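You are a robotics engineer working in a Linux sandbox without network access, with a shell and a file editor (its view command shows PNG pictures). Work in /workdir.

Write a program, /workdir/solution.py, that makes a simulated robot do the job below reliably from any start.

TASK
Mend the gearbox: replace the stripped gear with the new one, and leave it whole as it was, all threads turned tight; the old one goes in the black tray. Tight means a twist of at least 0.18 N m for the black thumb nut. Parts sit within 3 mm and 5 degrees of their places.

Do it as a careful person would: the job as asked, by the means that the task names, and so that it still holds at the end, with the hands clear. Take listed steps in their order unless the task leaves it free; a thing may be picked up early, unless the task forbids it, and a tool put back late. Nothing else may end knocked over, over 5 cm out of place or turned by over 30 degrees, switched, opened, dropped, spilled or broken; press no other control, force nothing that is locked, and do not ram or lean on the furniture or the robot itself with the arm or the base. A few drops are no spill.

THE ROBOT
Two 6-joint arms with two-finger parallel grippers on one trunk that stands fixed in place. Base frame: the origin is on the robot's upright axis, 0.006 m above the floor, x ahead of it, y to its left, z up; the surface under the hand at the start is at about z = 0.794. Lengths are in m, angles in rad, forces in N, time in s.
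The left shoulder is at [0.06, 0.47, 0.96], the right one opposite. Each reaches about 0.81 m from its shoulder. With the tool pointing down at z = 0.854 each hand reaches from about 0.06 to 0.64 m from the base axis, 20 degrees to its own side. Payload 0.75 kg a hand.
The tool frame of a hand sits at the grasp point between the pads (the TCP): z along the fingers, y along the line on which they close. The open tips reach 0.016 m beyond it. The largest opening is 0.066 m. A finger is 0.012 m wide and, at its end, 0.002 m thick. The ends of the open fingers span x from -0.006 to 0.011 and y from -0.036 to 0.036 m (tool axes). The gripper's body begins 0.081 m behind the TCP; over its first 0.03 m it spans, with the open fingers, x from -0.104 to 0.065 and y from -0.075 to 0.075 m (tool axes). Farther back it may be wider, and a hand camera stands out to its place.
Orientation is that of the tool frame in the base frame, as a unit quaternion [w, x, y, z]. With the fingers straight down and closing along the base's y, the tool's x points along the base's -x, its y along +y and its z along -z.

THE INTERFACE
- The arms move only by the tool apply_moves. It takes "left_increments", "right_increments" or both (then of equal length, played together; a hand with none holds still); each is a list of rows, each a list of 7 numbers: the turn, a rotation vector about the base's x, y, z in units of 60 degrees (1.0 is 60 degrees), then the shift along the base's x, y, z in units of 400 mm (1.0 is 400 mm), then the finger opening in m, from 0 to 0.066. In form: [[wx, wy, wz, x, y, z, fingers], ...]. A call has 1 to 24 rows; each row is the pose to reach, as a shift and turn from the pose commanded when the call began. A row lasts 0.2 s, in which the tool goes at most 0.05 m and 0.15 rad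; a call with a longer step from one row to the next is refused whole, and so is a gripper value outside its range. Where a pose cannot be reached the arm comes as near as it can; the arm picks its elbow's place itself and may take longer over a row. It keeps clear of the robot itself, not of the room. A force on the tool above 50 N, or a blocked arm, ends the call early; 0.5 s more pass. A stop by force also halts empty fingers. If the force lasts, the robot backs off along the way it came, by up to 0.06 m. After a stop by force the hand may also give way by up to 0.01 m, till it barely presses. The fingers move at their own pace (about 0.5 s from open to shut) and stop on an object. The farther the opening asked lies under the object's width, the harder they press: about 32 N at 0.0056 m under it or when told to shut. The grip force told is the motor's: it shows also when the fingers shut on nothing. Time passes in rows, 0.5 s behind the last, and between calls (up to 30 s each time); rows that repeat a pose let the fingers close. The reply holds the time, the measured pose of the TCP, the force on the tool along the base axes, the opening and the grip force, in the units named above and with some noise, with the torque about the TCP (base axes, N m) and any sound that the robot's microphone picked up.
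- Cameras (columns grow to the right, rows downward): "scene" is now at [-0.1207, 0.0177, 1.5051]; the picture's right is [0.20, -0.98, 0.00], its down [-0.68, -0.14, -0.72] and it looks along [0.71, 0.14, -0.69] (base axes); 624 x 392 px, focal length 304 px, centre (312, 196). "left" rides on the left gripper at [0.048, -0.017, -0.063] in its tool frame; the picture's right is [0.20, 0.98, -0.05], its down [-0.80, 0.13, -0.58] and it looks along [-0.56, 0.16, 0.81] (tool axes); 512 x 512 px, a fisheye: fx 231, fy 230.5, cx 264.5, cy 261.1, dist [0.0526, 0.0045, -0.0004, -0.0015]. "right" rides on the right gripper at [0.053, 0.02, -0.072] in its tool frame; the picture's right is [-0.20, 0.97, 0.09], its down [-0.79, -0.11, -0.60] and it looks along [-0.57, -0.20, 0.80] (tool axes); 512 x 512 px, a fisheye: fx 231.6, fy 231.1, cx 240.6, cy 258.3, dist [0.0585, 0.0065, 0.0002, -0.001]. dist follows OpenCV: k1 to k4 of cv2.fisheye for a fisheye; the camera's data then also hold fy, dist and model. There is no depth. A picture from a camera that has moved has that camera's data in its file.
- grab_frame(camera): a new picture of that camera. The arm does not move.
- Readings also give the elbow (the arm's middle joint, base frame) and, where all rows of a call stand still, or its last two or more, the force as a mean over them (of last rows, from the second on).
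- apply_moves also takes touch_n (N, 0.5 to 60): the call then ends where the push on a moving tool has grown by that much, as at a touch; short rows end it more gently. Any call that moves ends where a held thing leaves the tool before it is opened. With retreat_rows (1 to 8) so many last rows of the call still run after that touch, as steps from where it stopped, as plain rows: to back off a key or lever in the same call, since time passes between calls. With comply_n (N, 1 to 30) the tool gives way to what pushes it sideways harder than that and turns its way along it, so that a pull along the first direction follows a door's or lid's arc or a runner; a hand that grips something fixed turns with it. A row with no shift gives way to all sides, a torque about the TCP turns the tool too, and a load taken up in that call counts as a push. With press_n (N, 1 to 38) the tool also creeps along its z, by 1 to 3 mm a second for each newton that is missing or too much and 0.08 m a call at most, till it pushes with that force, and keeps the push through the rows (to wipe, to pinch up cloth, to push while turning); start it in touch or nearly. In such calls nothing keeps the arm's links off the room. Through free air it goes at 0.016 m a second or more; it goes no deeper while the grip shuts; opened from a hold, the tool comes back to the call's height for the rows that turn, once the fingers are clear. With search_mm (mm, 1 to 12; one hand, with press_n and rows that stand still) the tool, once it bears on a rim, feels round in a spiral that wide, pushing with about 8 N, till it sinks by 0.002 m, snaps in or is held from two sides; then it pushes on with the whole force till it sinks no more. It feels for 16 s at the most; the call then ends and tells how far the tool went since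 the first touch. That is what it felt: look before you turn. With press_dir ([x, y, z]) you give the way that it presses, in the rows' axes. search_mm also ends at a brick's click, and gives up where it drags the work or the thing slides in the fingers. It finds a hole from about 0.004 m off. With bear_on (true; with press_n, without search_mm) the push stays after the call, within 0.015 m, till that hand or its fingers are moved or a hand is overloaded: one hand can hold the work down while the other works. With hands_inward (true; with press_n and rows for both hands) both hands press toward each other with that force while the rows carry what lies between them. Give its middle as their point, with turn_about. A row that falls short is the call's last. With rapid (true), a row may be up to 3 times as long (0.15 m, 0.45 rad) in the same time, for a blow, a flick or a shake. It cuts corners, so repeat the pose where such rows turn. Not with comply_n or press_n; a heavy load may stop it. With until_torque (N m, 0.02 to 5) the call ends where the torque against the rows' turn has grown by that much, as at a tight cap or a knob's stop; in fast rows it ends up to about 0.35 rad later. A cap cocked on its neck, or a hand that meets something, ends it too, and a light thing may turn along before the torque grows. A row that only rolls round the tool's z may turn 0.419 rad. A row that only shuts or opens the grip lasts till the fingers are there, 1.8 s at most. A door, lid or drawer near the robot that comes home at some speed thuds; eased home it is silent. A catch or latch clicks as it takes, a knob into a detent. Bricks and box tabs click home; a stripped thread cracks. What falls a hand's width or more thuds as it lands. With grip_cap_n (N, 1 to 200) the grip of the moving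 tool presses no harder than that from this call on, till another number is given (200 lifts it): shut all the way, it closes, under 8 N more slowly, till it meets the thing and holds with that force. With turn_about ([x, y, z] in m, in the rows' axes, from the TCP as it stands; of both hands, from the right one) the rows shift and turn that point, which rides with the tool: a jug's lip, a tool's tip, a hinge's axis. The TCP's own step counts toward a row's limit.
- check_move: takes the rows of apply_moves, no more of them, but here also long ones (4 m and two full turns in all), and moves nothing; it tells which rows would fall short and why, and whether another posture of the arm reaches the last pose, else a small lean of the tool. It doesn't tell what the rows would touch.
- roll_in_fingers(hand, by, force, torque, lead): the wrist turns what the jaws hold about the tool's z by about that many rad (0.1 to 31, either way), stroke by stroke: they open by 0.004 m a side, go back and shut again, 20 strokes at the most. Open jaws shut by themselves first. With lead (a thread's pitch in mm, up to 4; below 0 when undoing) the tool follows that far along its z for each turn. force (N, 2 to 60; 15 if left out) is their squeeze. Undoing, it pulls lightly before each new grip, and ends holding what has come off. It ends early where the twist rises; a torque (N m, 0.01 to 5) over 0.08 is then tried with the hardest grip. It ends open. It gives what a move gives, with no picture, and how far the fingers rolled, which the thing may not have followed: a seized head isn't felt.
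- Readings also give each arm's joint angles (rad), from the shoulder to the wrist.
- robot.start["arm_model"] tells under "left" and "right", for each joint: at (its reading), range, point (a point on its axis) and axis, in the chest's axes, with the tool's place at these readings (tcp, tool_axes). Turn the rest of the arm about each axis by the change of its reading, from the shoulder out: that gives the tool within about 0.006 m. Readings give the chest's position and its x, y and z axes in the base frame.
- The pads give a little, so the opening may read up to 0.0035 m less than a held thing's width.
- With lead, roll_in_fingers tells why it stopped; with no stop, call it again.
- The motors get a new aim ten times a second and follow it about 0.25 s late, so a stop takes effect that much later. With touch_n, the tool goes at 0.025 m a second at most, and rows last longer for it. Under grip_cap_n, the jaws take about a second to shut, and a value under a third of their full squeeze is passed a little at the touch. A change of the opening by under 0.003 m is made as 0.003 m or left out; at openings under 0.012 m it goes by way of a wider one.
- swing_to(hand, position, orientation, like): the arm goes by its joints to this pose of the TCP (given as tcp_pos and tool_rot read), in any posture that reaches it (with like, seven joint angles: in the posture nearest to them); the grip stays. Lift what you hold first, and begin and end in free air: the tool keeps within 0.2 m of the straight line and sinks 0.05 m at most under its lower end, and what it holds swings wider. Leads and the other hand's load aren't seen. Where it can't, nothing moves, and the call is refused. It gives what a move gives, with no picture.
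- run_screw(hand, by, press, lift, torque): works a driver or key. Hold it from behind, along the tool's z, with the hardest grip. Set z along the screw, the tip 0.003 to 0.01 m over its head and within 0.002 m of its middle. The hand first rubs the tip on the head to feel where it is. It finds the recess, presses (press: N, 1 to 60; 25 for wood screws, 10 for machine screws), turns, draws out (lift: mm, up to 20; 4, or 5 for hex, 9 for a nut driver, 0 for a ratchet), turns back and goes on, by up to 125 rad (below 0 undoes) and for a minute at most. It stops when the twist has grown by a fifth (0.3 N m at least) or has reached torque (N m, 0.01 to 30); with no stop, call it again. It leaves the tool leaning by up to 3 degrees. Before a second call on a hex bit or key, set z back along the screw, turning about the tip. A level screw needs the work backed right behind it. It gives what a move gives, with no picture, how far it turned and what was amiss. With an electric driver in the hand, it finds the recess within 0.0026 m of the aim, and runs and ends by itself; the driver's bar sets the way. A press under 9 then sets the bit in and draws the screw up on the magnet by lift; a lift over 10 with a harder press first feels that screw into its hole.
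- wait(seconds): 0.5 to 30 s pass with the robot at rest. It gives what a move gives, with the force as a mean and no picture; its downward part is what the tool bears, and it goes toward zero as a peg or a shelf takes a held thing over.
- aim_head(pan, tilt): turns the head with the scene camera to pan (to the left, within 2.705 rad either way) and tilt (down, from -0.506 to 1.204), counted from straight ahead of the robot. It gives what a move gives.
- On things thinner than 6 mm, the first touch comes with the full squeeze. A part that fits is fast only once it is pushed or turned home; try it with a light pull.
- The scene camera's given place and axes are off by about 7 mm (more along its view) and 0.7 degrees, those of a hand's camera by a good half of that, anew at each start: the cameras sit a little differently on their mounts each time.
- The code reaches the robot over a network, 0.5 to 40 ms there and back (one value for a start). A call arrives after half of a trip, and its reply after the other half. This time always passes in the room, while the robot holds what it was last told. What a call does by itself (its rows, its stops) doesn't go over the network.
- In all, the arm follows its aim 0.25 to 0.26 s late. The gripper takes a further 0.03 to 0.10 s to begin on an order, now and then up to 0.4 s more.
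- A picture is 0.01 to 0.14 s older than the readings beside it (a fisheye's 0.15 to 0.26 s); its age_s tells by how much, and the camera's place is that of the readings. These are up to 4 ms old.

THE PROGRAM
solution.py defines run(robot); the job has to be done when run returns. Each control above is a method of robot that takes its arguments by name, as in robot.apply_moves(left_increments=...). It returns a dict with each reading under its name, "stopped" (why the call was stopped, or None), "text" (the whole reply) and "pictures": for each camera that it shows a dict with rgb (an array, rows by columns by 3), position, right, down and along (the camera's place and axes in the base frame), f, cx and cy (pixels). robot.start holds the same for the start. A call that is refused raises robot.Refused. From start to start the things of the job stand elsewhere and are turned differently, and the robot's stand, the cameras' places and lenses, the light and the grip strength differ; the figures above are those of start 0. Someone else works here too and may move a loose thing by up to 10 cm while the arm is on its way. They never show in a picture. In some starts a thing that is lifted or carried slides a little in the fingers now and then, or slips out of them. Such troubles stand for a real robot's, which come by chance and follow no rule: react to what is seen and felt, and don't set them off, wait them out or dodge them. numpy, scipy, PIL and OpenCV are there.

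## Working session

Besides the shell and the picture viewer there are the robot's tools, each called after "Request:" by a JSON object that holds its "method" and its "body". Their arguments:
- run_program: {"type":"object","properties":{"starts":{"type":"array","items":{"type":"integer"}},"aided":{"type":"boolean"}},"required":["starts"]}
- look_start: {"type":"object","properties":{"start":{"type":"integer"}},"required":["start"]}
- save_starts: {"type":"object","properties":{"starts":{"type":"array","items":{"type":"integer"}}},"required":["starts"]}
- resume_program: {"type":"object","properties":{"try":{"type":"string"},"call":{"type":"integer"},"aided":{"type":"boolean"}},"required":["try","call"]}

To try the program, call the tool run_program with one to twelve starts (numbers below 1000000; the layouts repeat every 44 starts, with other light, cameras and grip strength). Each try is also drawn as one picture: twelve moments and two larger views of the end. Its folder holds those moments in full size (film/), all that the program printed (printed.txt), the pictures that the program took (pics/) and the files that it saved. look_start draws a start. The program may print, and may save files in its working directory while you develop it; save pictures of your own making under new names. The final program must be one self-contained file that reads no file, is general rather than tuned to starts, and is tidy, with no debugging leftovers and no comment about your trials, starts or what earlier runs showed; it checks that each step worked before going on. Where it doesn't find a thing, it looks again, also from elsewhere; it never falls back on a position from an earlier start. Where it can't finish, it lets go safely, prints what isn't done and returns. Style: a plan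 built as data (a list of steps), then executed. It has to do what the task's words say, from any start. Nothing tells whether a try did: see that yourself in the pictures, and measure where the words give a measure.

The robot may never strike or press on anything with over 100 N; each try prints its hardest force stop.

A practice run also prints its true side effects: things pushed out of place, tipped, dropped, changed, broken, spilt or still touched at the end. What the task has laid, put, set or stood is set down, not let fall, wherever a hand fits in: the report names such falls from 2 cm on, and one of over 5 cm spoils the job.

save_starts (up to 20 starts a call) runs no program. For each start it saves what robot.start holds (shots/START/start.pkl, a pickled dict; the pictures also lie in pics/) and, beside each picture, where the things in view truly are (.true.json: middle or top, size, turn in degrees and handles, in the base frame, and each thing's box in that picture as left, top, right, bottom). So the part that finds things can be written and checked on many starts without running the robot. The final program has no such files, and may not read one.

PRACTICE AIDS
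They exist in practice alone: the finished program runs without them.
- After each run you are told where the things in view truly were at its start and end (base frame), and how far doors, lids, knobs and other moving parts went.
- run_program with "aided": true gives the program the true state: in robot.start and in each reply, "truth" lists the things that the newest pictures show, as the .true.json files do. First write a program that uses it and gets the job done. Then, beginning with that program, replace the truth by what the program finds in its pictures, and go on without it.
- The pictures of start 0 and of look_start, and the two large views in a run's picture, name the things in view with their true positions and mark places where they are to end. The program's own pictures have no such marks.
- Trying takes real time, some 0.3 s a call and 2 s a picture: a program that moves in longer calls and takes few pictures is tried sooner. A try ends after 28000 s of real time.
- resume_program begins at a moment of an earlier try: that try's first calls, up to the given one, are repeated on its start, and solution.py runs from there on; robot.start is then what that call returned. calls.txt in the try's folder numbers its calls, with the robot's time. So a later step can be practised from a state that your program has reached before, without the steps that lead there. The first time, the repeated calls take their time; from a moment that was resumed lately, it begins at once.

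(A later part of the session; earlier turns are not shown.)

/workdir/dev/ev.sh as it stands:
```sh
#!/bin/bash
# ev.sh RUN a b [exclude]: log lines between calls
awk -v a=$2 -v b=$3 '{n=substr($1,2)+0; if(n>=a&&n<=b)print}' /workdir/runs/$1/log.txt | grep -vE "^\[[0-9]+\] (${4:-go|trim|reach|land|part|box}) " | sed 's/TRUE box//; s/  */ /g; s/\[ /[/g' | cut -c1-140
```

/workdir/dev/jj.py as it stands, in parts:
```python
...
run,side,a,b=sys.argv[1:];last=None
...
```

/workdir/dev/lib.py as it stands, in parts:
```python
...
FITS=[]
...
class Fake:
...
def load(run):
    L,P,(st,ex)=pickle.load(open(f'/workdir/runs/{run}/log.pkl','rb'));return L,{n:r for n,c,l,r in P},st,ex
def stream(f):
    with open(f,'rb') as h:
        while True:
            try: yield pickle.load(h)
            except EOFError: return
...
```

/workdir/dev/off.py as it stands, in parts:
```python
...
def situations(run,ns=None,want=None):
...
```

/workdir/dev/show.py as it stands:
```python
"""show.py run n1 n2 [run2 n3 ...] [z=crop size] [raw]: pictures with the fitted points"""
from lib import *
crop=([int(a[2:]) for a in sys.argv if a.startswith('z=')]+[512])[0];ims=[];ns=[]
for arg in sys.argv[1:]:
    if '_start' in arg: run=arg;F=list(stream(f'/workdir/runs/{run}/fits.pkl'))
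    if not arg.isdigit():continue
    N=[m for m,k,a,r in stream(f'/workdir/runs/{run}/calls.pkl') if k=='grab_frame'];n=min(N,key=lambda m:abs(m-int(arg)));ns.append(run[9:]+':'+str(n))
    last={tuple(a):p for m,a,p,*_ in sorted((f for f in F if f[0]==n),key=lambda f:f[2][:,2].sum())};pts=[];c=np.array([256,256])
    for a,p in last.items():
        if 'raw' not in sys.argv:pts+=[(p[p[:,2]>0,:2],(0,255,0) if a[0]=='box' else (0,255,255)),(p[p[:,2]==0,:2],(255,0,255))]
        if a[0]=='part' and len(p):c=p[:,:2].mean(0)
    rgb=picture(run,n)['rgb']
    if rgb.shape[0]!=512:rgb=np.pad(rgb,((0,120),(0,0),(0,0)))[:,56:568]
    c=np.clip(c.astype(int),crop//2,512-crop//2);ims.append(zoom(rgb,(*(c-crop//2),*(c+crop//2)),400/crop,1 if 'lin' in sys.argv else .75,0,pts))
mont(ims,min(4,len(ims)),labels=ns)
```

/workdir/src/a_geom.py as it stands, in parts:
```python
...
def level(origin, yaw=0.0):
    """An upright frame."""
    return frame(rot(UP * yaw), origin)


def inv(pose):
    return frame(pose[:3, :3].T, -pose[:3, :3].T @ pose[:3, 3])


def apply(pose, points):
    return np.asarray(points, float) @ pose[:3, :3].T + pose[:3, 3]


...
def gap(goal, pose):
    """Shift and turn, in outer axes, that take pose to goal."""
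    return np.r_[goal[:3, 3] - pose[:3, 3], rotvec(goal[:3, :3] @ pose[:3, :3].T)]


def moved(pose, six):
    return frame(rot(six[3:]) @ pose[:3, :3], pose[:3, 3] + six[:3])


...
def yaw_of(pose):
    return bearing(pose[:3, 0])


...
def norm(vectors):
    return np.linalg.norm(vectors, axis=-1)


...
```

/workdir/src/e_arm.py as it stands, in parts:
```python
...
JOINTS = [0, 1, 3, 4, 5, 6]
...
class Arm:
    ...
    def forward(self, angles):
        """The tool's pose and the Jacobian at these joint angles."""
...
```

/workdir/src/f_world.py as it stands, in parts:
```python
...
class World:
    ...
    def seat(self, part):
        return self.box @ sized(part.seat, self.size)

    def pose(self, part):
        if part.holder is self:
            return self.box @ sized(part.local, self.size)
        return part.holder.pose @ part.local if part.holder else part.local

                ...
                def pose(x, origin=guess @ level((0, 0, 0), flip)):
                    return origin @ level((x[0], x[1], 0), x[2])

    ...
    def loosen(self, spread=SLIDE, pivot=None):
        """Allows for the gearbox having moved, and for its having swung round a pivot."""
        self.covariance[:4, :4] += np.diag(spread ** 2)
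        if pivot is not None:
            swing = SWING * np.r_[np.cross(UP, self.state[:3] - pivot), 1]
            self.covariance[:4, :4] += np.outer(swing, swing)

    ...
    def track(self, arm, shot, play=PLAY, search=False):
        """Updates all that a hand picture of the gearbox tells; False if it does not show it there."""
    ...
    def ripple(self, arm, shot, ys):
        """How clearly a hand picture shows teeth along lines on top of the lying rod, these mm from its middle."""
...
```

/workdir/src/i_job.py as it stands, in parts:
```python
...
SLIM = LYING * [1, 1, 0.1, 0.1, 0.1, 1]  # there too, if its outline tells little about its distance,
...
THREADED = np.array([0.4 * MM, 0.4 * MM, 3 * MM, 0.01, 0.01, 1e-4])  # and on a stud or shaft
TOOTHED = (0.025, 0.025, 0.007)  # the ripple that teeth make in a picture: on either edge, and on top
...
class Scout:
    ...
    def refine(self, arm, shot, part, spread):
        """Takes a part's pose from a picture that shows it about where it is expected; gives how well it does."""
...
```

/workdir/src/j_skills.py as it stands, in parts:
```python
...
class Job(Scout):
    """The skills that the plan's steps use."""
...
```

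View /workdir/dev/m.png

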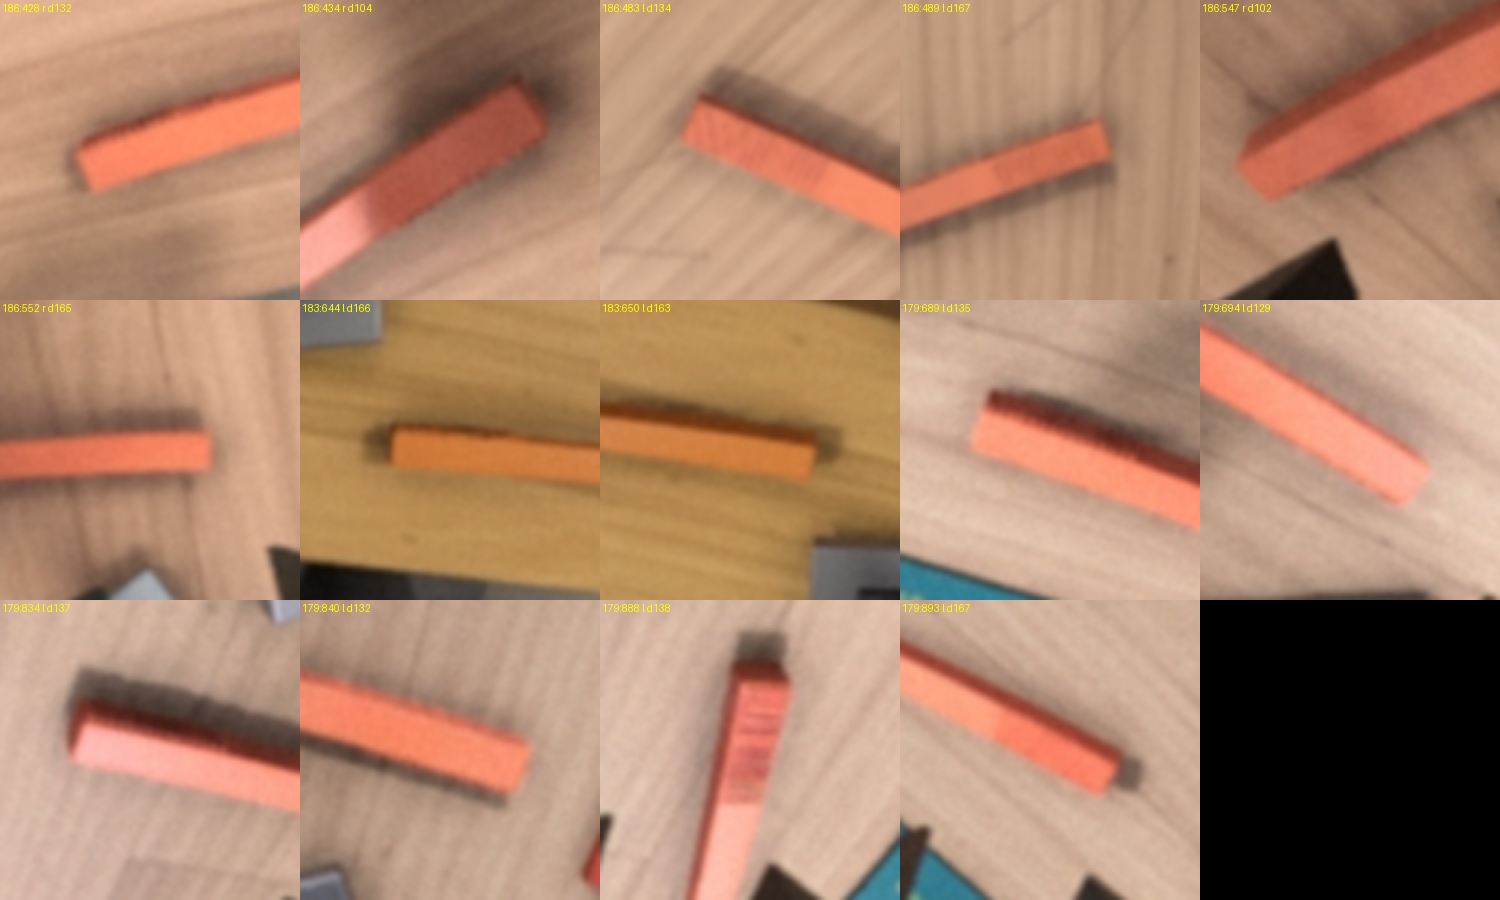

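```bash
cd /workdir/dev && cat > e_rip.py <<'E'
from off import *
from multiprocessing import Pool
np.set_printoptions(precision=1)
def one(run):
    out=[]
    for n,job,arm,shot,T,st in situations(run,want=lambda j,a,s:a and j.world.rod.holder is None and 'sight' in s and norm((j.world.pose(j.world.rod)@level(j.world.rod.grip/2)-a.pose)[:3,3])<.045 and a.jaws<.0255):
        w=job.world;rod=w.rod;rod.local=level((*rod.local[:2,3],w.table),yaw_of(rod.local))
        P=apply(inv(arm.pose)@rod.local,(-.028,0,.01))*1000
        if P[0]<15:continue
        s=job.refine(arm,shot,rod,SLIM);l=w.ripple(arm,shot,np.arange(-8,9))
        out.append(f"{run[-3:]}:{n}{arm.side[0]} x{P[0]:.0f} {s:.2f} {np.array([l[-5:].max(),l[:5].max(),l[6:11].mean()])/TOOTHED}")
    return ' | '.join(out)
if __name__=='__main__':
    print('\n'.join(filter(None,Pool(2).map(one,[r.split('/')[-1] for r in sorted(sum([glob.glob('/workdir/runs/'+p) for p in sys.argv[1:]],[]))],1))))
E
export OMP_NUM_THREADS=1; python3 e_rip.py '035*' '030*' '029*'; cat jj.py; python3 jj.py 035_start183 right 650 656;  python3 jj.py 035_start186 left 783 787
```

```text
151:336r x55 0.87 [5.9 0.3 0.5] | 151:508r x57 0.91 [6.8 0.3 0.5]
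155:360r x57 0.94 [11.2  0.2  0.2] | 155:534r x57 0.91 [12.   0.2  0.2] | 155:538r x58 0.52 [0.3 0.2 0.3]
156:584r x61 0.94 [5.6 0.3 0.4] | 156:852r x56 0.87 [6.3 0.1 0.3] | 156:1592r x57 0.59 [2.4 0.2 0.4] | 156:1614r x47 0.60 [0.3 0.8 0.3]
157:290l x59 0.98 [1.7 0.3 0.2] | 157:606l x59 0.95 [1.5 0.3 0.2]
158:339r x61 0.92 [5.5 0.1 0.2] | 158:537r x58 0.87 [7.  0.3 0.3] | 158:542r x59 0.00 [0.2 0.2 0.7] | 158:586r x58 0.74 [2.8 0.3 0.7] | 158:641r x59 0.89 [0.9 0.4 3.2] | 158:697r x58 0.90 [1.4 0.3 4.2] | 158:846r x60 0.91 [2.3 0.9 8.3] | 158:904r x60 0.89 [1.1 0.2 4.2] | 158:963r x60 0.96 [1.3 0.3 4.3] | 158:1107r x58 0.89 [2.  0.8 7.7] | 158:1167r x59 0.89 [1.  0.2 4. ] | 158:1226r x59 0.88 [1.1 0.2 3.9] | 158:1370r x59 0.87 [1.9 0.6 7.8] | 158:1427r x60 0.94 [1.3 0.5 5.1] | 158:1488r x58 0.83 [1.3 0.3 4.4] | 158:1626r x58 0.86 [1.7 0.8 6.6] | 158:1685r x57 0.87 [1.2 0.2 3.9] | 158:1740r x59 0.82 [1.1 0.2 3.2] | 158:1795r x58 0.90 [1.  0.3 3.6] | 158:1849r x57 0.80 [1.  0.2 2.9] | 158:1908r x59 0.84 [0.9 0.2 3.9] | 158:1965r x59 0.87 [1.2 0.3 4.1] | 158:2020r x58 0.79 [1.2 0.2 4. ]
159:334l x55 0.87 [3.4 0.2 0.3]
160:341r x56 0.98 [2.9 0.1 0.2] | 160:526r x58 0.99 [3.7 0.1 0.2] | 160:676r x58 0.96 [4.8 0.1 0.1]
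161:300l x60 0.96 [3.  0.2 0.3] | 161:503l x57 0.90 [3.3 0.2 0.4]
162:426r x56 0.95 [1.5 0.2 0.3] | 162:616r x54 0.91 [2.1 0.3 0.4]
166:634r x58 0.93 [7.8 0.3 0.3]
168:357r x57 0.89 [5.3 0.2 0.2] | 168:543r x56 0.86 [5.7 0.5 0.3]
169:615r x56 0.77 [0.3 0.3 0.6] | 169:634r x58 0.87 [0.5 0.2 0.4] | 169:674r x55 0.87 [0.4 0.3 0.4] | 169:738r x56 0.86 [0.2 0.2 0.5] | 169:803r x58 0.86 [0.5 0.3 0.4] | 169:868r x58 0.87 [0.5 0.3 0.4] | 169:932r x56 0.86 [0.7 0.3 0.4] | 169:996r x55 0.86 [0.5 0.4 0.4] | 169:1060r x57 0.86 [0.6 0.3 0.4]
173:396r x57 0.91 [7.8 0.1 0.2] | 173:583r x57 0.84 [8.1 0.1 0.1]
175:373l x60 0.94 [1.4 0.3 0.6] | 175:578l x59 0.90 [2.7 0.4 0.5]
176:378r x57 0.91 [4.6 0.1 0.3] | 176:584r x52 0.94 [5.3 0.3 0.3] | 176:811r x31 0.90 [ 2.3  1.  10.4]
177:384r x56 0.97 [5.6 0.2 0.3] | 177:565r x58 0.85 [9.5 0.2 0.3] | 177:696r x57 0.85 [6.5 0.1 0.5]
178:319r x56 0.97 [4.8 0.1 0.2] | 178:542r x57 0.98 [5.5 0.2 0.3]
179:348l x57 0.99 [1.6 0.3 0.6] | 179:565l x57 0.88 [2.  0.3 0.5] | 179:706l x56 0.95 [0.4 0.3 0.5] | 179:848l x31 0.98 [1.1 0.4 0.4] | 179:904l x34 0.97 [1.6 1.3 6.5] | 179:949l x34 0.98 [2.  1.5 8.3] | 179:1014l x32 0.96 [1.1 0.3 0.7] | 179:1077l x33 0.93 [2.3 1.7 9.2] | 179:1154l x30 0.99 [0.9 0.3 1. ] | 179:1210l x36 0.97 [1.9 1.5 7.4] | 179:1255l x33 0.96 [2.1 1.5 8.8]
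180:335r x56 0.80 [10.   0.2  0.4] | 180:518r x56 0.81 [10.7  0.2  0.3]
181:474l x59 0.97 [1.8 0.3 0.5] | 181:682l x59 0.94 [2.7 0.2 0.5]
182:314l x62 0.91 [3.3 0.8 0.4] | 182:479l x58 0.90 [3.7 0.6 0.5]
183:352l x54 0.97 [2.1 0.2 0.5] | 183:559l x53 0.95 [2.1 0.2 0.3]
184:352r x58 0.87 [7.4 0.1 0.1] | 184:561r x57 0.78 [8.9 0.1 0.2] | 184:757r x55 0.64 [8.4 0.2 0.1]
185:322l x59 0.98 [3.2 0.3 0.7] | 185:502l x56 0.95 [2.4 0.3 0.4]
186:443r x29 0.97 [2.2 0.2 0.4] | 186:600r x29 0.93 [0.2 1.8 0.5] | 186:666l x38 0.90 [0.8 0.9 5. ] | 186:669l x31 0.91 [0.6 1.1 5.2]
187:313l x57 0.95 [2.6 0.7 0.5] | 187:518l x56 0.96 [3.4 0.6 0.6]
from lib import *
np.set_printoptions(precision=1)
run,side,a,b=sys.argv[1:];last=None
for n,k,ar,r in stream(f'/workdir/runs/{run}/calls.pkl'):
    if k=='grab_frame':continue
    if int(a)<=n<=int(b):
        rows=ar.get(side+'_increments');c=np.array(rows[-1][3:6])*400 if rows else ''
        print(n,len(rows or []),'cmd',c,'d',(np.array(r[side+'_tcp_pos'])-last[side+'_tcp_pos'])*1000,'dq',np.round((np.array(r[side+'_joint angles'])-last[side+'_joint angles'])[JOINTS]*1000).astype(int),'F',r[side+'_contact_force'],round(r[side+'_opening']*1000))
    last=r
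651 0 cmd  d [0. 0. 0.] dq [0 0 0 0 0 0] F [2.9, 1.7, 2.3] 28
652 0 cmd  d [0. 0. 0.] dq [0 0 0 0 0 0] F [2.2, 0.6, 2.3] 28
653 24 cmd [116.5 372.  -82. ] d [112.8 366.5 -87.7] dq [ 675 1118 -938  -37  -99 2574] F [-5.6, -9.2, -6.8] 23
654 4 cmd [  52.5   80.7 -138.9] d [  53.    76.8 -128.3] dq [   0  505 -481  -12  -14    0] F [-4.9, -6.1, -1.9] 23
655 4 cmd [-34.3 -49.9  97.7] d [-33.2 -45.5  79.2] dq [   2 -365  412   11  -52    7] F [6.6, 10.6, 5.7] 23
656 0 cmd  d [-0.5 -1.1 -1.4] dq [ 0 -3  8  0 -2  0] F [7.5, 11.6, 6.1] 23
783 0 cmd  d [0. 0. 0.] dq [0 0 0 0 0 0] F [0.9, -1.4, -1.3] 23
784 0 cmd  d [ 0.  -0.1  0. ] dq [0 0 0 0 0 0] F [0.8, -0.6, -1.7] 23
785 23 cmd [ 119.7 -468.8 -213.1] d [ 114.4 -461.4 -206.7] dq [  829  1623 -1447  -181   -33  -663] F [1.5, -1.8, 1.3] 29
786 7 cmd [-29.1  58.3 105.4] d [-27.5  50.1  89. ] dq [  -5 -375  394   31  -42   15] F [4.8, -11.5, 4.3] 29
787 0 cmd  d [-0.3  0.4 -0.2] dq [ 0 -2  4  0  0  0] F [5.2, -11.8, 4.6] 29
```

```bash
cd /workdir/dev && python3 - <<'E'
from off import *
np.set_printoptions(precision=3)
import re
for run in sorted(r.split('/')[-1] for r in glob.glob('/workdir/runs/0[23][059]_start*')):
    try:C=list(stream(f'/workdir/runs/{run}/calls.pkl'));ck=pickle.load(open(sorted(glob.glob(f'/workdir/runs/{run}/ck*.pkl'))[0],'rb'))
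    except Exception as e:continue
    if run<'029':continue
    job=Job(Fake(ck['start']));w=job.world
    for arm in w.arms:
        cmd=arm.forward(arm.aim+arm.sag)[0];best=0;first=None
        for n,k,a,r in C:
            rows=a.get(arm.side+'_increments')
            if not rows:continue
            P=[moved(cmd,np.r_[np.array(x[3:6])*.4,np.array(x[:3])*np.radians(60)]) for x in rows]
            d=[norm(p[:3,3]-arm.hand_length*p[:3,2]-arm.shoulder) for p in P]
            if 'stretched' in r['text']:
                first=(n,np.array(d[-4:]),np.array(r[arm.side+'_joint angles'])[JOINTS],P[-1][:3,3],re.findall('row \d+: the arm is stretched; short by \S+',r['text']));break
            if r['stopped'] or 'out of reach' in r['text']:break
            cmd=P[-1];best=max(best,*d)
        if first or best>.598:print(run,arm.side,round(best,4),first)
E
```

```text
029_start156 left 0.6037 None
029_start159 left 0.6043 None
030_start170 left 0.5985 None
030_start175 right 0.6033 None
035_start176 left 0.6041 None
035_start176 right 0.6031 None
035_start179 left 0.6051 None
035_start181 right 0.5927 (825, array([0.599, 0.603]), array([0.991, 0.969, 0.3  , 0.07 , 1.628, 2.361]), array([0.391, 0.056, 0.965]), ['row 2: the arm is stretched; short by 0.011'])
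035_start183 left 0.6023 None
035_start183 right 0.6032 (654, array([0.587, 0.594, 0.6  , 0.604]), array([ 0.991,  0.974,  0.297, -0.049,  1.693,  2.588]), array([0.401, 0.036, 0.96 ]), ['row 4: the arm is stretched; short by 0.011'])
035_start186 left 0.6036 (785, array([0.585, 0.593, 0.599, 0.603]), array([ 1.119,  0.974,  0.288, -0.176,  1.77 , -0.654]), array([ 0.349, -0.05 ,  0.964]), ['row 23: the arm is stretched; short by 0.012'])
035_start187 right 0.6012 None<stdin>:17: SyntaxWarning: invalid escape sequence '\d'
```

```bash
cd /workdir/dev && ./ev.sh 035_start186 311 332 'box|merits|part' | cut -c1-130; python3 jj.py 035_start186 right 319 331; python3 show.py 035_start186 316 320 345 351
```

```text
[311] CHECKPOINT 4 call 311 t 427.0 cpu 23
[311] choice rod right 2.33 [0. 0. 3.1] [315.6 -273.7 799.2]
[312] go [5.2 -15.7 -4.7 0.7 0.6 13.7] 0.38 -1.19
[313] go [6.4 15.7 -15.3 -0.1 11.2 -2.7] 0.25 -0.49
[314] go [0.2 7.5 17.4 2.3 -12.2 -0.6] 0.25 0.65
[316] look True
[317] go [-6.3 9.3 2.9 -5.5 3.2 5.9] 0.27 1.16
[317] reach [2.7 0.3 6.8 7.8 -8.6 -5.1] [-2.5 9.3 2.9 -4. 3.2 4. ]
[318] go [-4.1 -33.5 -7.5 -1.4 7.2 0.9] 0.27 -2.0
[318] reach [0.2 -0.2 4.4 6.6 -2.8 0. ] [-2.5 -22. -7.5 -1.4 4. 0.9]
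[319] go [-0.9 -19.6 1.4 -0.3 1.9 -5.1] 0.27 -1.07
[319] reach [-0.1 -0.2 -1.3 -3.4 -2. 4.9] [-0.9 -19.6 1.4 -0.3 1.9 -4. ]
[319] trim [-0.1 -0.2 0.1] [-0.9 -19.6 1.4 -0.3 1.9 -4. ]
[321] look True
[322] go [4.5 44.2 8.7 -2.5 -14.9 2.5] 0.26 9.85
[322] reach [-0.9 0.7 -9.2 -7.4 8.3 -5.3] [4.5 44.2 8.7 -2.5 -14.9 2.5]
[323] blocked
[324] go [3.9 5. -11.8 3.7 8. 5.4] 0.27 -0.97
[324] reach [-0.4 0.5 0.5 -1. 1.3 -0.2] [2.5 5. -9. 3.7 4. 4. ]
[324] trim [-0.4 0.5 -0. ] [2.5 5. -9. 3.7 4. 4. ]
[326] look True
[327] go [-1.4 20.2 11.6 1.9 -9.7 -3.3] 0.25 1.21
[327] reach [0.2 0.3 0.1 2.4 -4.6 1.4] [-1.4 20.2 9. 1.9 -4. -3.3]
[327] trim [0.2 0.3 0. ] [-1.4 20.2 9. 1.9 -4. -3.3]
[328] MISHAP the fingers do not hold the rod
[330] letgo rod 0.0226 False [355.4 -145. 831. ]
[331] REPLY apply_moves stopped in row 3 (right hand): the held thing left the tool; the commanded pose is now the measured one []
[331] MISHAP stopped in row 3 (right hand): the held thing left the tool; the commanded pose is now the measured one
319 1 cmd [-2.5 -1.8  2.3] d [0.2 0.  5.6] dq [ -3 -14   0   7   5  -2] F [1.0, 1.9, -3.5] 23
320 0 cmd  d [-0.1 -0.1  0. ] dq [-2  0  0  0  0  0] F [1.9, 1.9, -4.0] 23
322 2 cmd [ -4.8  -3.9 -32.5] d [ 0.7 -0.6 -4.3] dq [  0   2  16  -3 -28 -10] F [-2.8, -6.2, 26.0] 23
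323 2 cmd [ 4.5  2.8 20.4] d [-0.2 -0.1 -0.1] dq [0 0 0 0 0 2] F [-0.4, -0.6, 3.5] 23
324 1 cmd [-0.7  3.2  3.6] d [-0.2  0.2  2.8] dq [  0  -2 -10   1  21   3] F [-1.9, -2.5, -1.9] 31
325 0 cmd  d [0.3 0.  0.7] dq [ 0  0 -2  2  3  0] F [-1.9, -2.2, -1.9] 31
327 2 cmd [ -3.4  -6.  -23.4] d [ -0.8   0.1 -12.6] dq [ -3  23  12  11 -33 -19] F [0.4, 2.1, 2.9] 31
328 4 cmd [ 3.   3.8 10.6] d [-1.2  1.1 -0.7] dq [ 1  1  2  5 -1 -5] F [-0.8, 2.4, 2.6] 23
329 0 cmd  d [0. 0. 0.] dq [0 0 0 0 0 0] F [-1.6, 1.1, 3.1] 23
330 0 cmd  d [0. 0. 0.] dq [ 0  0  0 -2  0  0] F [-1.0, 2.7, 3.8] 23
331 4 cmd [ 2.4  1.6 75.6] d [ 2.2 -0.3 48.5] dq [ -1 -80 -60  -5 129  10] F [1.7, 1.7, 0.9] 0
```

View /workdir/dev/m.png

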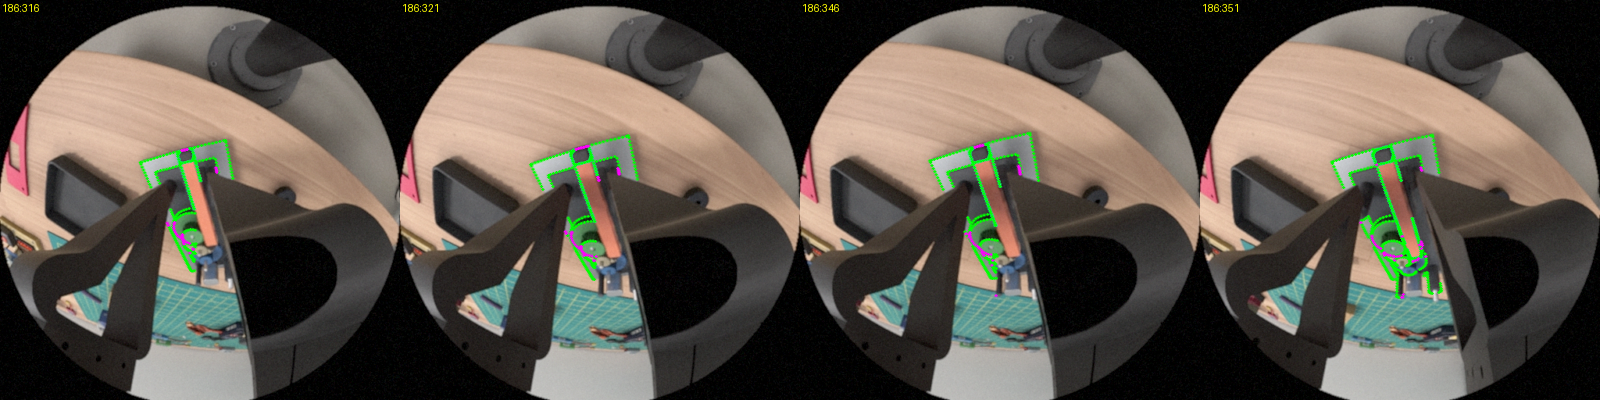

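```bash
cd /workdir/dev && ./ev.sh 035_start176 590 830 'go|trim|reach|land|box|part|merits|look|bite|suggest' | head -40; ./ev.sh 035_start178 505 530 'go|trim|reach|land|box|part|merits|look|bite|suggest' | head;  ./ev.sh 035_start184 520 765 'go|trim|reach|land|box|part|merits|look|bite|suggest' | head -30; python3 - <<'E'
from off import *
for run in ['035_start186']:
    o=[]
    for s in stream(f'/workdir/runs/{run}/states.pkl'):
        if s['n']<330:o.append(s['n'])
    print(o)
E
```

```text
[590] hold 0.0087 [27.7 -0.1 25.8] [-0.5 -292.1 5.6] False
[593] hold 0.0087 [27.5 -0.1 25.6] [0.3 -285.6 4.7] False
[598] hold 0.0087 [27.5 0. 25.4] [1.8 -275.1 1.1] True
[601] hold 0.0087 [27.4 -0.1 25.6] [1.3 -281.1 2.7] True
[613] down 0 4.43 [2. -0.5 -4.9 14.5 -17.9 1.9]
[615] down 0.014 2.83 [2. -1.6 -3.3 14. -18.5 3. ]
[617] down 0.02 2.55 [3.1 -1.7 -3.2 17.3 -20.5 -1.5]
[619] down 0.026 -1.38 [2.5 -1.5 0.7 18.6 -16.6 -7. ]
[621] hold 0.0087 [28.1 -0.1 24.2] [1.3 -225.5 -2.4] True
[621] seen -0.0275 [-1.1 -1.2 1.4 -41.1 -15.1 -16.6]
[626] seated rod [-3.6 -0.1 -0.3 3.9 -0.8 19.2]
[627] CHECKPOINT 10 call 627 t 817.3 cpu 35
[633] align [51.2 -9. 34.9]
[655] seated rod [-2. -0.1 3.1 -4.2 2.8 21.1]
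[655] MISHAP the rod does not sit well
[661] on_seat rod 0.88
[676] inspect rod 0.94 [402. 55.3 826.9] 9.27
[676] retrieve rod 0.0 right 8.38 [np.float64(0.3), np.float64(0.3)] [483.6 -9.5 792.3]
[691] hold 0.0087 [-22.1 -0.1 26.7] [462.3 0.9 3102.6] True
[694] hold 0.0087 [-22.1 -0.2 26.8] [466. 1.2 3100.6] True
[701] landed [-0.7 1.4 1.1 4.4 -1.7 2.2]
[726] inspect rod 0.99 [484.6 -10.7 791.4] 1.12
[740] ripple [0.3 0.1 0.1] [0. 0.1 0.1]
[740] retrieve rod -1.57 right 41.94 [np.float64(0.2), np.float64(0.94)] [458.8 -209.6 795.8]
[755] hold 0.0087 [4.5 -0.5 22.3] [329.3 1.8 3117.6] True
[758] hold 0.0087 [4.5 -0.4 22.1] [325. 0.5 3117.8] True
[789] inspect rod 0.9 [456.9 -203.9 793.7] 40.27
[800] ripple [0.5 0.1 0.7] [0.6 0.7 2.4]
[800] retrieve rod 1.57 right 13.82 [np.float64(0.0), np.float64(0.92)] [521.1 -209.8 796.3]
[815] hold 0.0099 [2.2 -0.1 21.4] [0.2 14.1 -7.5] False
[818] hold 0.0099 [2.2 -0.1 21.2] [0. 26.8 -8.9] False
[514] inspect rod 0.96 [276.9 -372.5 798. ] 1.66
[525] ripple [1.3 0.1 0.2] [0.4 0.2 0.2]
[529] choice rod right 0.5 [0. 0. 0.] [312.9 -59.5 831. ]
[522] hold 0.0163 [2.7 -0.1 22.3] [-3.6 -113.2 -0.1] True
[540] down 0 -0.46 [0.1 0. 0.5 14.7 -4.4 -0.3]
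[542] hold 0.0163 [2.7 -0.2 23.3] [6.8 -83.1 0.4] True
[542] seen -0.87 [-0. -0.7 1.1 48. -6.3 -0.6]
[547] seated green gear [0.1 0.1 -1.2 1.7 -5. -0. ]
[548] CHECKPOINT 9 call 548 t 696.9 cpu 48
[548] choice rod right 0.47 [0. 0. 0.] [328.2 -137.8 835.6]
[561] MISHAP the rod is not where it was
[567] on_seat rod 0.0
[586] inspect rod 0.65 [324.3 -310.8 800.4] 36.29
[607] inspect rod 0.34 [281.6 -323. 801.7] 36.26
[623] inspect rod 0.65 [329.7 -310.7 802.1] 24.72
[644] inspect rod 0.45 [281.1 -264.6 802.9] 33.95
[668] inspect rod 0.44 [324.3 -264.2 800.9] 31.06
[692] inspect rod 0.35 [286.1 -323.4 802.6] 14.56
[708] inspect rod 0.34 [322.7 -322.2 803.5] 69.21
[734] inspect rod 0.93 [402.7 -363.8 806.9] 84.57
[745] ripple [3.9 0.2 0.2] [1.1 0.2 0.1]
[750] choice rod right 0.51 [0. 0. 0.] [328. -137.9 834.4]
[763] hold 0.0084 [27.9 -0.5 18.7] [0.2 2.5 -8.3] True
[4, 8, 11, 15, 18, 22, 27, 30, 34, 37, 41, 45, 50, 55, 60, 80, 84, 96, 100, 111, 123, 133, 136, 147, 150, 162, 165, 168, 172, 184, 190, 202, 206, 216, 227, 238, 248, 261, 264, 267, 271, 282, 288, 291, 297, 300, 310, 316, 321, 326]
```

```bash
cd /workdir/dev && ./ev.sh 035_start176 640 662 'box|merits|go' | cut -c1-110; python3 show.py 035_start176 626 631 641 655 661 667 671 676 z=330
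```

```text
[640] reach [1.8 -0.9 5.4 -8.1 -10.9 2.8] [-2.5 12.5 8.7 0.6 -4. -1.1]
[641] reach [0.4 -1.8 7.1 -10.7 -4.3 -3.7] [-2.4 -22. 1.5 0.1 0.8 -0.1]
[642] reach [-0.1 -0. 0.6 -0.4 0.7 -1.8] [-1.9 -22. -9. 4. 4. -4. ]
[642] trim [-0.1 -0. -0.1] [-1.9 -22. -9. 4. 4. -4. ]
[644] look True
[644] part rod 142 0.87 [-0.2 -0.1 0.1 -15.1 5.8 -0.9]
[644] part rod 143 0.86 [-0.2 -0.1 0.1 -15. 5.5 -0.9]
[644] part rod 153 0.9 [-0.2 -0.1 0.1 -13.7 5.9 -1. ]
[645] reach [-0. 2. -4.6 12.8 9.9 0.2] [-2.5 22. -8.5 2.5 4. -3.5]
[646] reach [0.2 -1.4 4.6 -1.9 -5.6 4.5] [0.2 16.4 -9. -4. 4. 4. ]
[647] reach [-1. -1. 0.8 -7.3 -6. -4.3] [2.5 -22. 2.3 -2.6 -4. -0.5]
[647] trim [-1. -1. -0.1] [2.5 -22. 2.3 -2.6 -4. -0.5]
[648] trim [-1. 0.4 -0.2] [0.8 -0.2 1.2 5. 1.2 -3.5]
[650] reach [-0.3 0.1 -0.2 -1.5 -0.4 -2.5] [2.4 20.3 -4.9 -1.8 0.7 0.5]
[650] trim [-0.3 0.1 -0. ] [2.4 20.3 -4.9 -1.8 0.7 0.5]
[655] look True
[655] part rod 153 0.9 [-2. 0.5 3. -4.2 2.8 21.1]
[655] part rod 153 0.9 [-1.9 0.5 2.9 -3.8 1.1 21.4]
[655] part rod 153 0.91 [-2. 0.5 3. -4.3 2.5 21.2]
[655] seated rod [-2. -0.1 3.1 -4.2 2.8 21.1]
[655] MISHAP the rod does not sit well
[661] part rod 64 0.88 [1.9 0.1 3.4 -1.5 -1.8 24.8]
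[661] part rod 64 0.88 [1.6 -0.1 0.7 -1.3 -2. 27.1]
[661] part rod 64 0.88 [1.4 -0.3 -2. -0.9 -2.2 28.3]
[661] part rod 66 0.86 [1.2 -0.5 -4.7 -0.8 -2.3 29.8]
[661] on_seat rod 0.88
```

View /workdir/dev/m.png

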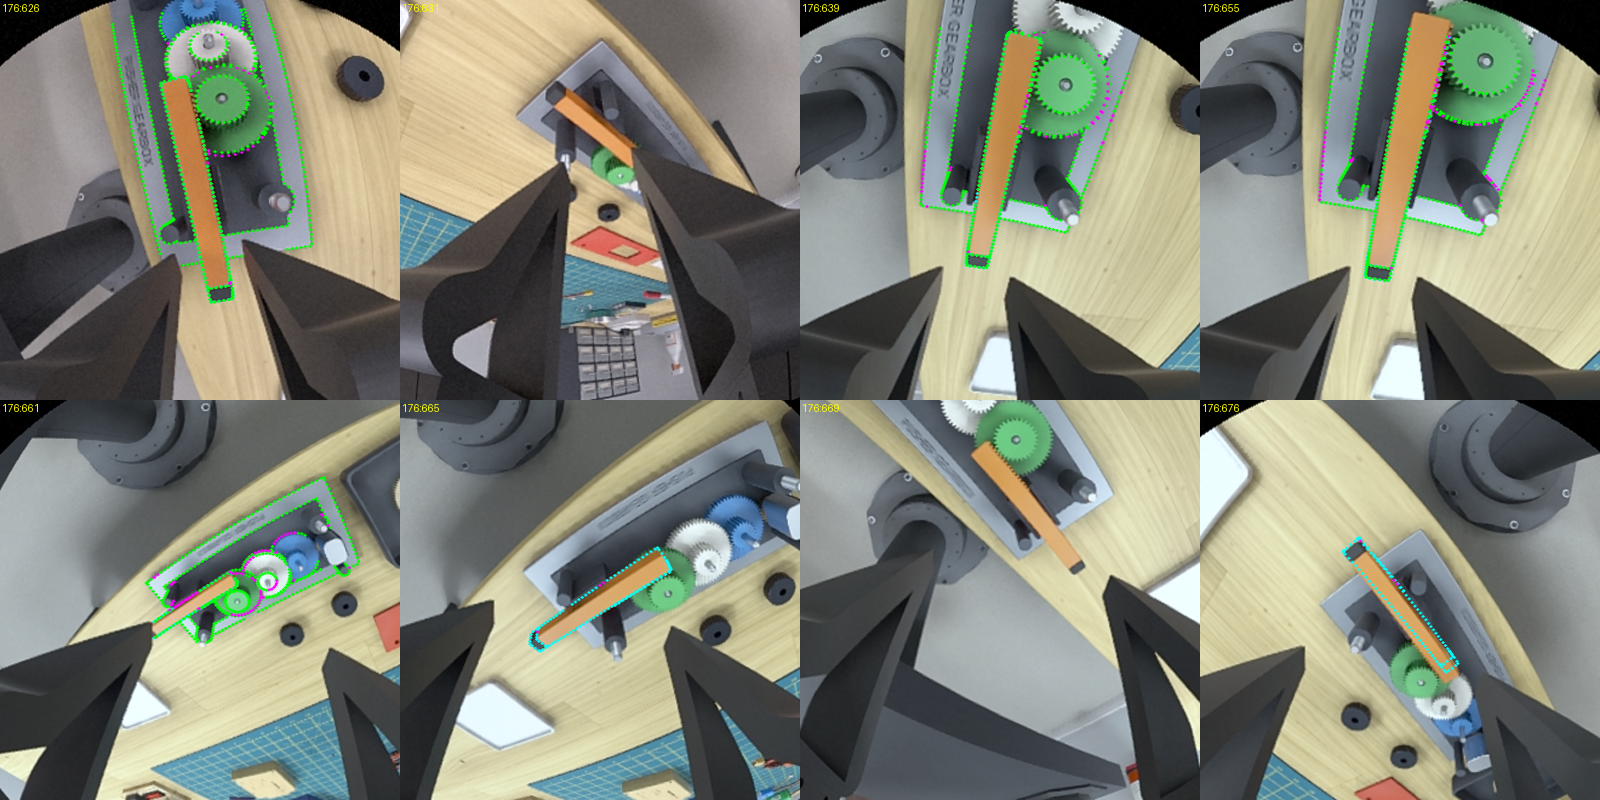

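```bash
cd /workdir/dev && cat > e_rods.py <<'E'
from off import *
from multiprocessing import Pool
np.set_printoptions(precision=1)
def one(run):
    out=[];op=[]
    for n,job,arm,shot,T,st in situations(run,want=lambda j,a,s:a and (j.world.rod.holder is a or j.world.rod.holder is j.world and ('check_seat' in s or 'sight' in s) and ('align' in s or norm((j.world.pose(j.world.rod)@level(j.world.rod.grip)-a.pose)[:2,3])<.025 and a.jaws<.0255))):
        w=job.world;rod=w.rod
        if rod.holder is arm:
            t=f'{arm.side[0]}{arm.opening*1000-10*w.size:.1f}'
            if t not in op[-1:]:op.append(t)
            continue
        if 'check_seat' in st:w.loosen()
        w.track(arm,shot);s=job.refine(arm,shot,rod,np.maximum(rod.slack,THREADED));m=gap(rod.local,rod.seat)*1000
        out.append(f"{'C' if 'check_seat' in st else 'a' if 'grasp' not in st else ''}{arm.side[0]}{m[0]:.1f}/{m[2]:.1f}"+(f'({s:.1f})' if s<.8 else ''))
    return run[-3:]+' '+' '.join(op)+' | '+' '.join(out)
if __name__=='__main__':
    print('\n'.join(filter(None,Pool(2).map(one,[r.split('/')[-1] for r in sorted(sum([glob.glob('/workdir/runs/'+p) for p in sys.argv[1:]],[]))],1))))
E
export OMP_NUM_THREADS=1; python3 e_rods.py '035*' '030*'
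```

```text
160 r-1.1 | r-0.3/-0.1 r-0.2/0.0 Cr-0.6/-0.2 ar-0.8/-0.6 ar-1.0/-0.7
161 l-0.9 l-1.3 | l-0.5/-0.1 l-0.5/0.1 Cl-1.7/-0.1 al-1.7/0.2 l-1.7/-0.1 l-2.2/0.8 Cl-1.7/-0.2 al-1.7/-0.2 l-1.7/-0.0 l-2.2/1.0 Cl-1.7/3.0 al-0.9/1.8 al-0.9/-0.1
162 r-0.8 r-0.9 r-1.0 | r-1.5/-0.3 r-1.5/-0.3 Cr0.6/-0.3 ar0.6/-0.7 ar0.3/0.6
163 r-1.3 r-1.1 r-1.3 r-0.9 r-1.0 r-1.3 | r-0.9/-0.2 r-1.1/-0.5 Cr1.7/-0.4 r2.1/0.3 r3.2/2.3 Cr1.4/-0.6 ar1.5/-0.9 ar2.2/1.4 r1.1/-1.1 r0.7/-1.4 Cr0.1/-1.0 ar-0.3/-2.1
164 r-1.2 | r-1.8/-0.4 r-1.4/0.0 Cr0.7/0.0 r4.4/14.7(0.8) r3.5/6.9 r4.2/14.4(0.8) r4.0/9.0(0.8) r2.5/5.1 r4.0/8.4(0.8) r2.0/3.1 r3.6/6.3(0.8) r4.4/13.0(0.8) r4.3/9.5(0.8) r2.2/4.0(0.8) r4.2/10.0(0.8) r4.2/13.3(0.8) r4.7/10.8(0.8)
166 r-1.1 | r-0.1/-0.4 r-0.1/-0.3 Cr-1.8/-0.0 ar-1.7/1.1 r-1.7/0.4 r-3.0/-1.0 Cr-0.1/-0.6 ar-0.3/-0.9 ar0.5/0.1
168 r-1.2 | r-0.2/-0.4 r-0.2/-0.3 Cr-2.0/-0.4 ar-2.0/-0.2 r-2.2/-0.6 r-2.2/-0.5 Cr0.1/-0.6 ar0.2/-0.7 al-1.3/-0.0(0.8)
169 r-1.1 r-0.3 | r-1.0/0.1 r-1.3/-0.1 Cr1.9/0.3 r2.5/1.1 r4.0/3.8
170 r-1.0 | r-0.8/-0.2 r-0.7/-0.0 Cr-0.5/0.1 ar-0.4/0.0 al-1.2/0.1
172 r-1.0 | r-1.7/-0.0 r-1.6/0.1 Cr0.7/-0.6 ar1.3/-0.3 ar0.5/1.0
173 r-1.1 | r-0.6/-0.5 r-0.6/-0.4 Cr1.8/-0.2 ar1.8/0.1 r1.8/-0.3 r1.8/-0.3 Cr-0.9/-0.3 ar-0.9/-0.4 ar1.2/1.2
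175 l-1.3 | l-0.2/-0.4 l-0.2/-0.1 Cl-0.4/-0.3 al0.1/-0.9 al-0.9/0.5
176 r-1.3 r-0.1 r-1.3 | r-1.7/-0.3 r-1.7/-0.3 Cr-3.6/-0.4 ar-4.1/0.4 l-3.3/-0.7 l-3.6/-0.1 Cl-0.6/1.2 Cr0.5/-0.0 ar0.1/-0.1 al-1.2/0.2
177 r-1.1 | r-0.7/-0.6 r-0.7/-0.4 Cr0.6/-0.1 ar0.9/-0.0 al0.7/0.3
178 r-1.1 | r-1.2/-0.3 r-1.1/-0.2 Cr-1.1/-0.4 ar-1.5/0.2 ar-1.7/-0.5
179 l-1.0 l-0.2 l-1.0 l-0.2 l-1.0 l-0.2 | l-0.2/-0.1 l-0.1/0.3
180 r-1.1 | r-0.5/-0.3 r-0.4/-0.3 Cr-1.1/-0.6 ar-1.4/-0.8 ar-0.2/-2.2
181 l-1.0 l-1.4 | l-5.0/0.0 l-5.0/0.0 l-4.9/-0.1 l-5.0/0.0 l-4.9/-0.1 l-4.9/-0.0
182 l-1.1 | l-0.1/-0.6 l-0.8/0.3 Cl-1.7/0.1 al-1.3/-1.4 l-2.6/2.3 l-2.9/1.8 Cl-0.3/0.1 al-0.5/0.7 al-0.3/-0.5
183 l-1.1 l-1.2 | l-0.5/-0.2 l-0.3/-0.1
184 r-1.1 | r-0.4/-0.6 r-0.3/-0.4 Cr0.7/-0.8 ar0.4/-1.2 ar-0.3/-2.2
185 l-1.1 | l0.1/0.0 l0.1/-0.1 Cl-2.5/-0.2 al-2.6/-0.1 l-2.5/0.0 l-3.4/1.9 Cl2.1/-0.2 al2.1/-0.2 l2.1/-0.0 l2.2/-0.2 Cl-0.2/-0.2 al-0.2/-0.2 al1.2/-0.7
186 r-1.1 l-0.1 r-1.1 l-0.1 r-1.1 | r-6.4/0.3 r-6.7/-0.5 r-7.5/-0.8 r-7.1/0.1 r-7.7/-1.0 r-7.4/-0.1 Cr2.2/0.7 ar2.4/1.7 r2.1/0.9 r1.8/0.6 Cr-0.6/-1.0 ar0.0/0.5 ar-2.4/4.1 r-2.5/1.6 r-3.3/0.5 Cr-0.2/1.1 ar-0.3/1.0
187 l-0.9 l-1.3 | l-0.4/0.0 l-0.4/-0.0 Cl-2.8/0.1 al-2.9/-0.1 l-2.9/0.5 l-2.9/0.5 Cl4.4/0.1 al4.4/0.3 l4.5/0.4 l4.5/0.3 Cl1.5/0.1 al1.6/0.2 al-1.2/-0.1
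```

```bash
cd /workdir/dev && cat > e_rodc.py <<'E'
from off import *
from multiprocessing import Pool
np.set_printoptions(precision=1)
def one(run):
    out=[]
    for n,job,arm,shot,T,st in situations(run,want=lambda j,a,s:a and j.world.rod.holder is j.world and 'check_seat' in s and norm((j.world.pose(j.world.rod)@level(j.world.rod.grip)-a.pose)[:2,3])<.03 and a.jaws<.0255):
        w=job.world;rod=w.rod;w.loosen();w.track(arm,shot);o=''
        for sp in (rod.slack,np.maximum(rod.slack,THREADED)):
            rod.local=rod.seat.copy();s=job.refine(arm,shot,rod,np.array(sp));m=gap(rod.local,rod.seat)*1000
            o+=f" {s:.2f} g{FITS[-1].x[6]:5.2f} {m[0]:4.1f} {m[1]:4.1f} {m[2]:4.1f} {m[3]:3.0f} {m[4]:3.0f} {m[5]:3.0f} |"
        out.append(f"{run[-3:]}:{n}{arm.side[0]}{'+' if (inv(arm.pose)@w.box)[1,1]>0 else '-'}"+o)
    return '\n'.join(out)
if __name__=='__main__':
    print('\n'.join(filter(None,Pool(2).map(one,[r.split('/')[-1] for r in sorted(sum([glob.glob('/workdir/runs/'+p) for p in sys.argv[1:]],[]))],1))))
E
export OMP_NUM_THREADS=1; python3 e_rodc.py '035*' '030*' '029_start15[58]'
```

```text
155:575r+ 0.79 g 0.03 -0.9 -0.9 -0.6   4 -17   8 | 0.79 g 0.04 -0.9 -0.9 -0.9   3  -9   7 |
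155:600r+ 0.86 g 0.02  0.3 -0.7 -0.6   3 -19  16 | 0.85 g 0.02  0.4 -0.8 -0.8   3 -11  15 |
160:757r+ 0.96 g 0.03 -0.6 -0.5 -0.0   4   2   4 | 0.97 g 0.03 -0.6 -0.5 -0.2   4   1   4 |
161:550l+ 0.94 g 0.03 -1.7 -0.2  0.0  -3   6  -3 | 0.93 g 0.04 -1.7 -0.2 -0.1  -3   7  -2 |
161:583l+ 0.90 g 0.03 -1.8  0.1 -0.0  -4   2  26 | 0.93 g 0.04 -1.7  0.1 -0.2  -4   5  27 |
161:605l+ 0.89 g 0.02 -0.2  0.4  0.2  -2   7  33 | 0.90 g-0.01 -2.1 -0.2  3.7  -2   8  33 |
162:670r+ 0.98 g 0.02  0.6 -0.6 -0.1   1   1  14 | 0.98 g 0.02  0.6 -0.6 -0.4   1   3  13 |
163:529r- 0.85 g 0.36  1.8  0.1 -0.1  -6  -4  45 | 0.86 g 0.36  1.8  0.1 -0.2  -6  -5  45 |
163:622r- 1.00 g 0.01  1.5 -0.1 -0.2   1  -5 -13 | 0.99 g 0.01  1.4 -0.1 -0.5   1   1 -12 |
163:1202r- 0.92 g-0.01  0.5  0.4  0.1  -1   3 -12 | 0.94 g-0.00  0.3  0.5 -0.4  -1   2 -11 |
164:516r- 0.89 g 0.29  0.7  0.4 -0.0  -5  -1  35 | 0.90 g 0.29  0.8  0.4  0.2  -6  -2  35 |
166:667r+ 0.96 g 0.02 -1.8 -0.1 -0.0  -0  -0  17 | 0.97 g 0.02 -1.8 -0.1 -0.0  -0   0  17 |
166:697r- 1.00 g 0.01  0.2  0.0 -0.1  -2  -5 -18 | 1.00 g 0.01 -0.1  0.1 -0.5  -1  -1 -18 |
168:591r+ 0.99 g 0.02 -2.1  0.0 -0.3  -0  -6 -25 | 0.99 g 0.03 -2.0 -0.0 -0.4  -0  -3 -26 |
168:628r+ 0.98 g 0.02  0.1  0.3 -0.3   2  -7  -8 | 0.99 g 0.03  0.1  0.3 -0.6   2   2 -10 |
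169:557r- 0.86 g 0.33  1.7  0.1 -0.0  -6  -2  47 | 0.83 g 0.32  2.1  0.0  0.6  -6  -5  46 |
170:629r- 0.97 g 0.04 -0.5  0.8  0.1  -2   2   1 | 0.96 g 0.04 -0.5  0.8  0.1  -2   2   1 |
172:593r- 0.98 g 0.01  1.0  0.0 -0.1  -1  -3 -18 | 0.98 g 0.02  0.7  0.1 -0.5  -2   1 -17 |
173:619r+ 0.91 g 0.01  1.8 -0.3 -0.1   1  -1  12 | 0.90 g 0.01  1.8 -0.2 -0.2   1   1  12 |
173:645r+ 0.96 g 0.01 -0.9 -0.6 -0.2   1  -4   4 | 0.96 g 0.01 -0.9 -0.7 -0.3   1  -1   3 |
175:635l+ 0.94 g 0.04 -0.4 -0.3 -0.1  -4   3   4 | 0.94 g 0.04 -0.4 -0.3 -0.3  -4   3   4 |
176:626r+ 0.98 g 0.01 -3.6 -0.1 -0.2  -0  -5  19 | 0.98 g 0.02 -3.6 -0.1 -0.4  -0   1  18 |
176:655l+ 0.90 g 0.04  0.3  0.1 -0.0  -2  -2  21 | 0.92 g 0.03 -0.6  0.1  1.2  -1   1  21 |
176:938r- 0.99 g 0.01  0.5  0.0  0.0  -3   0  11 | 0.99 g 0.01  0.5  0.0 -0.0  -3   1  11 |
177:735r+ 0.89 g 0.02  0.6 -0.6 -0.2   3  -8   7 | 0.89 g 0.02  0.6 -0.6 -0.1   3  -9   7 |
178:580r+ 0.98 g 0.03 -1.1 -0.4 -0.2   4  -5  15 | 0.98 g 0.04 -1.1 -0.5 -0.4   4  -4  15 |
180:561r+ 0.95 g 0.03 -1.2 -0.0 -0.2   1  -2  29 | 0.94 g 0.03 -1.1 -0.1 -0.6   1  -4  30 |
182:556l+ 0.93 g 0.03 -1.6  0.3  0.0  -0  -0  -1 | 0.93 g 0.03 -1.7  0.3  0.1  -0  -1  -1 |
182:589l+ 0.94 g 0.02 -0.3 -0.0  0.0  -0   2  -9 | 0.96 g 0.01 -0.3 -0.0  0.1  -0   2  -9 |
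184:796r+ 0.95 g 0.03  0.6 -0.3 -0.3   2  -2  14 | 0.95 g 0.03  0.7 -0.4 -0.8   1  -2  14 |
185:542l+ 0.94 g 0.03 -2.5 -0.1 -0.1  -2   0   6 | 0.94 g 0.03 -2.5 -0.2 -0.2  -3   2   6 |
185:569l+ 0.96 g 0.02  2.0 -0.5 -0.1  -1   0  -0 | 0.96 g 0.03  2.1 -0.5 -0.2  -1   5  -0 |
185:588l+ 0.96 g 0.02 -0.2  0.4 -0.1  -0  -1   9 | 0.97 g 0.03 -0.2  0.4 -0.2  -1   4   9 |
186:1145r- 1.00 g 0.02  2.2  0.5 -0.1  -1  -3 -17 | 1.00 g 0.01  2.2  0.3  0.7  -1  -2 -17 |
186:1179r- 1.00 g 0.02 -0.2  0.0  0.0  -0   1 -20 | 1.00 g 0.03 -0.6  0.3 -1.0  -0   1 -21 |
186:1862r- 1.00 g-0.01 -0.7  1.1  0.0  -1   0 -23 | 0.98 g-0.02 -0.2  0.9  1.1  -0   2 -24 |
187:553l+ 0.92 g 0.03 -2.8 -0.2  0.1  -3   1  -0 | 0.95 g 0.03 -2.8 -0.3  0.1  -3   1  -1 |
187:581l+ 0.96 g 0.03  4.4 -0.2  0.1   2   2 -28 | 0.96 g 0.03  4.4 -0.2  0.1   2   1 -28 |
187:609l+ 0.95 g 0.03  1.6  0.2  0.1  -0   2   8 | 0.95 g 0.03  1.5  0.2  0.1  -0   1   8 |
```

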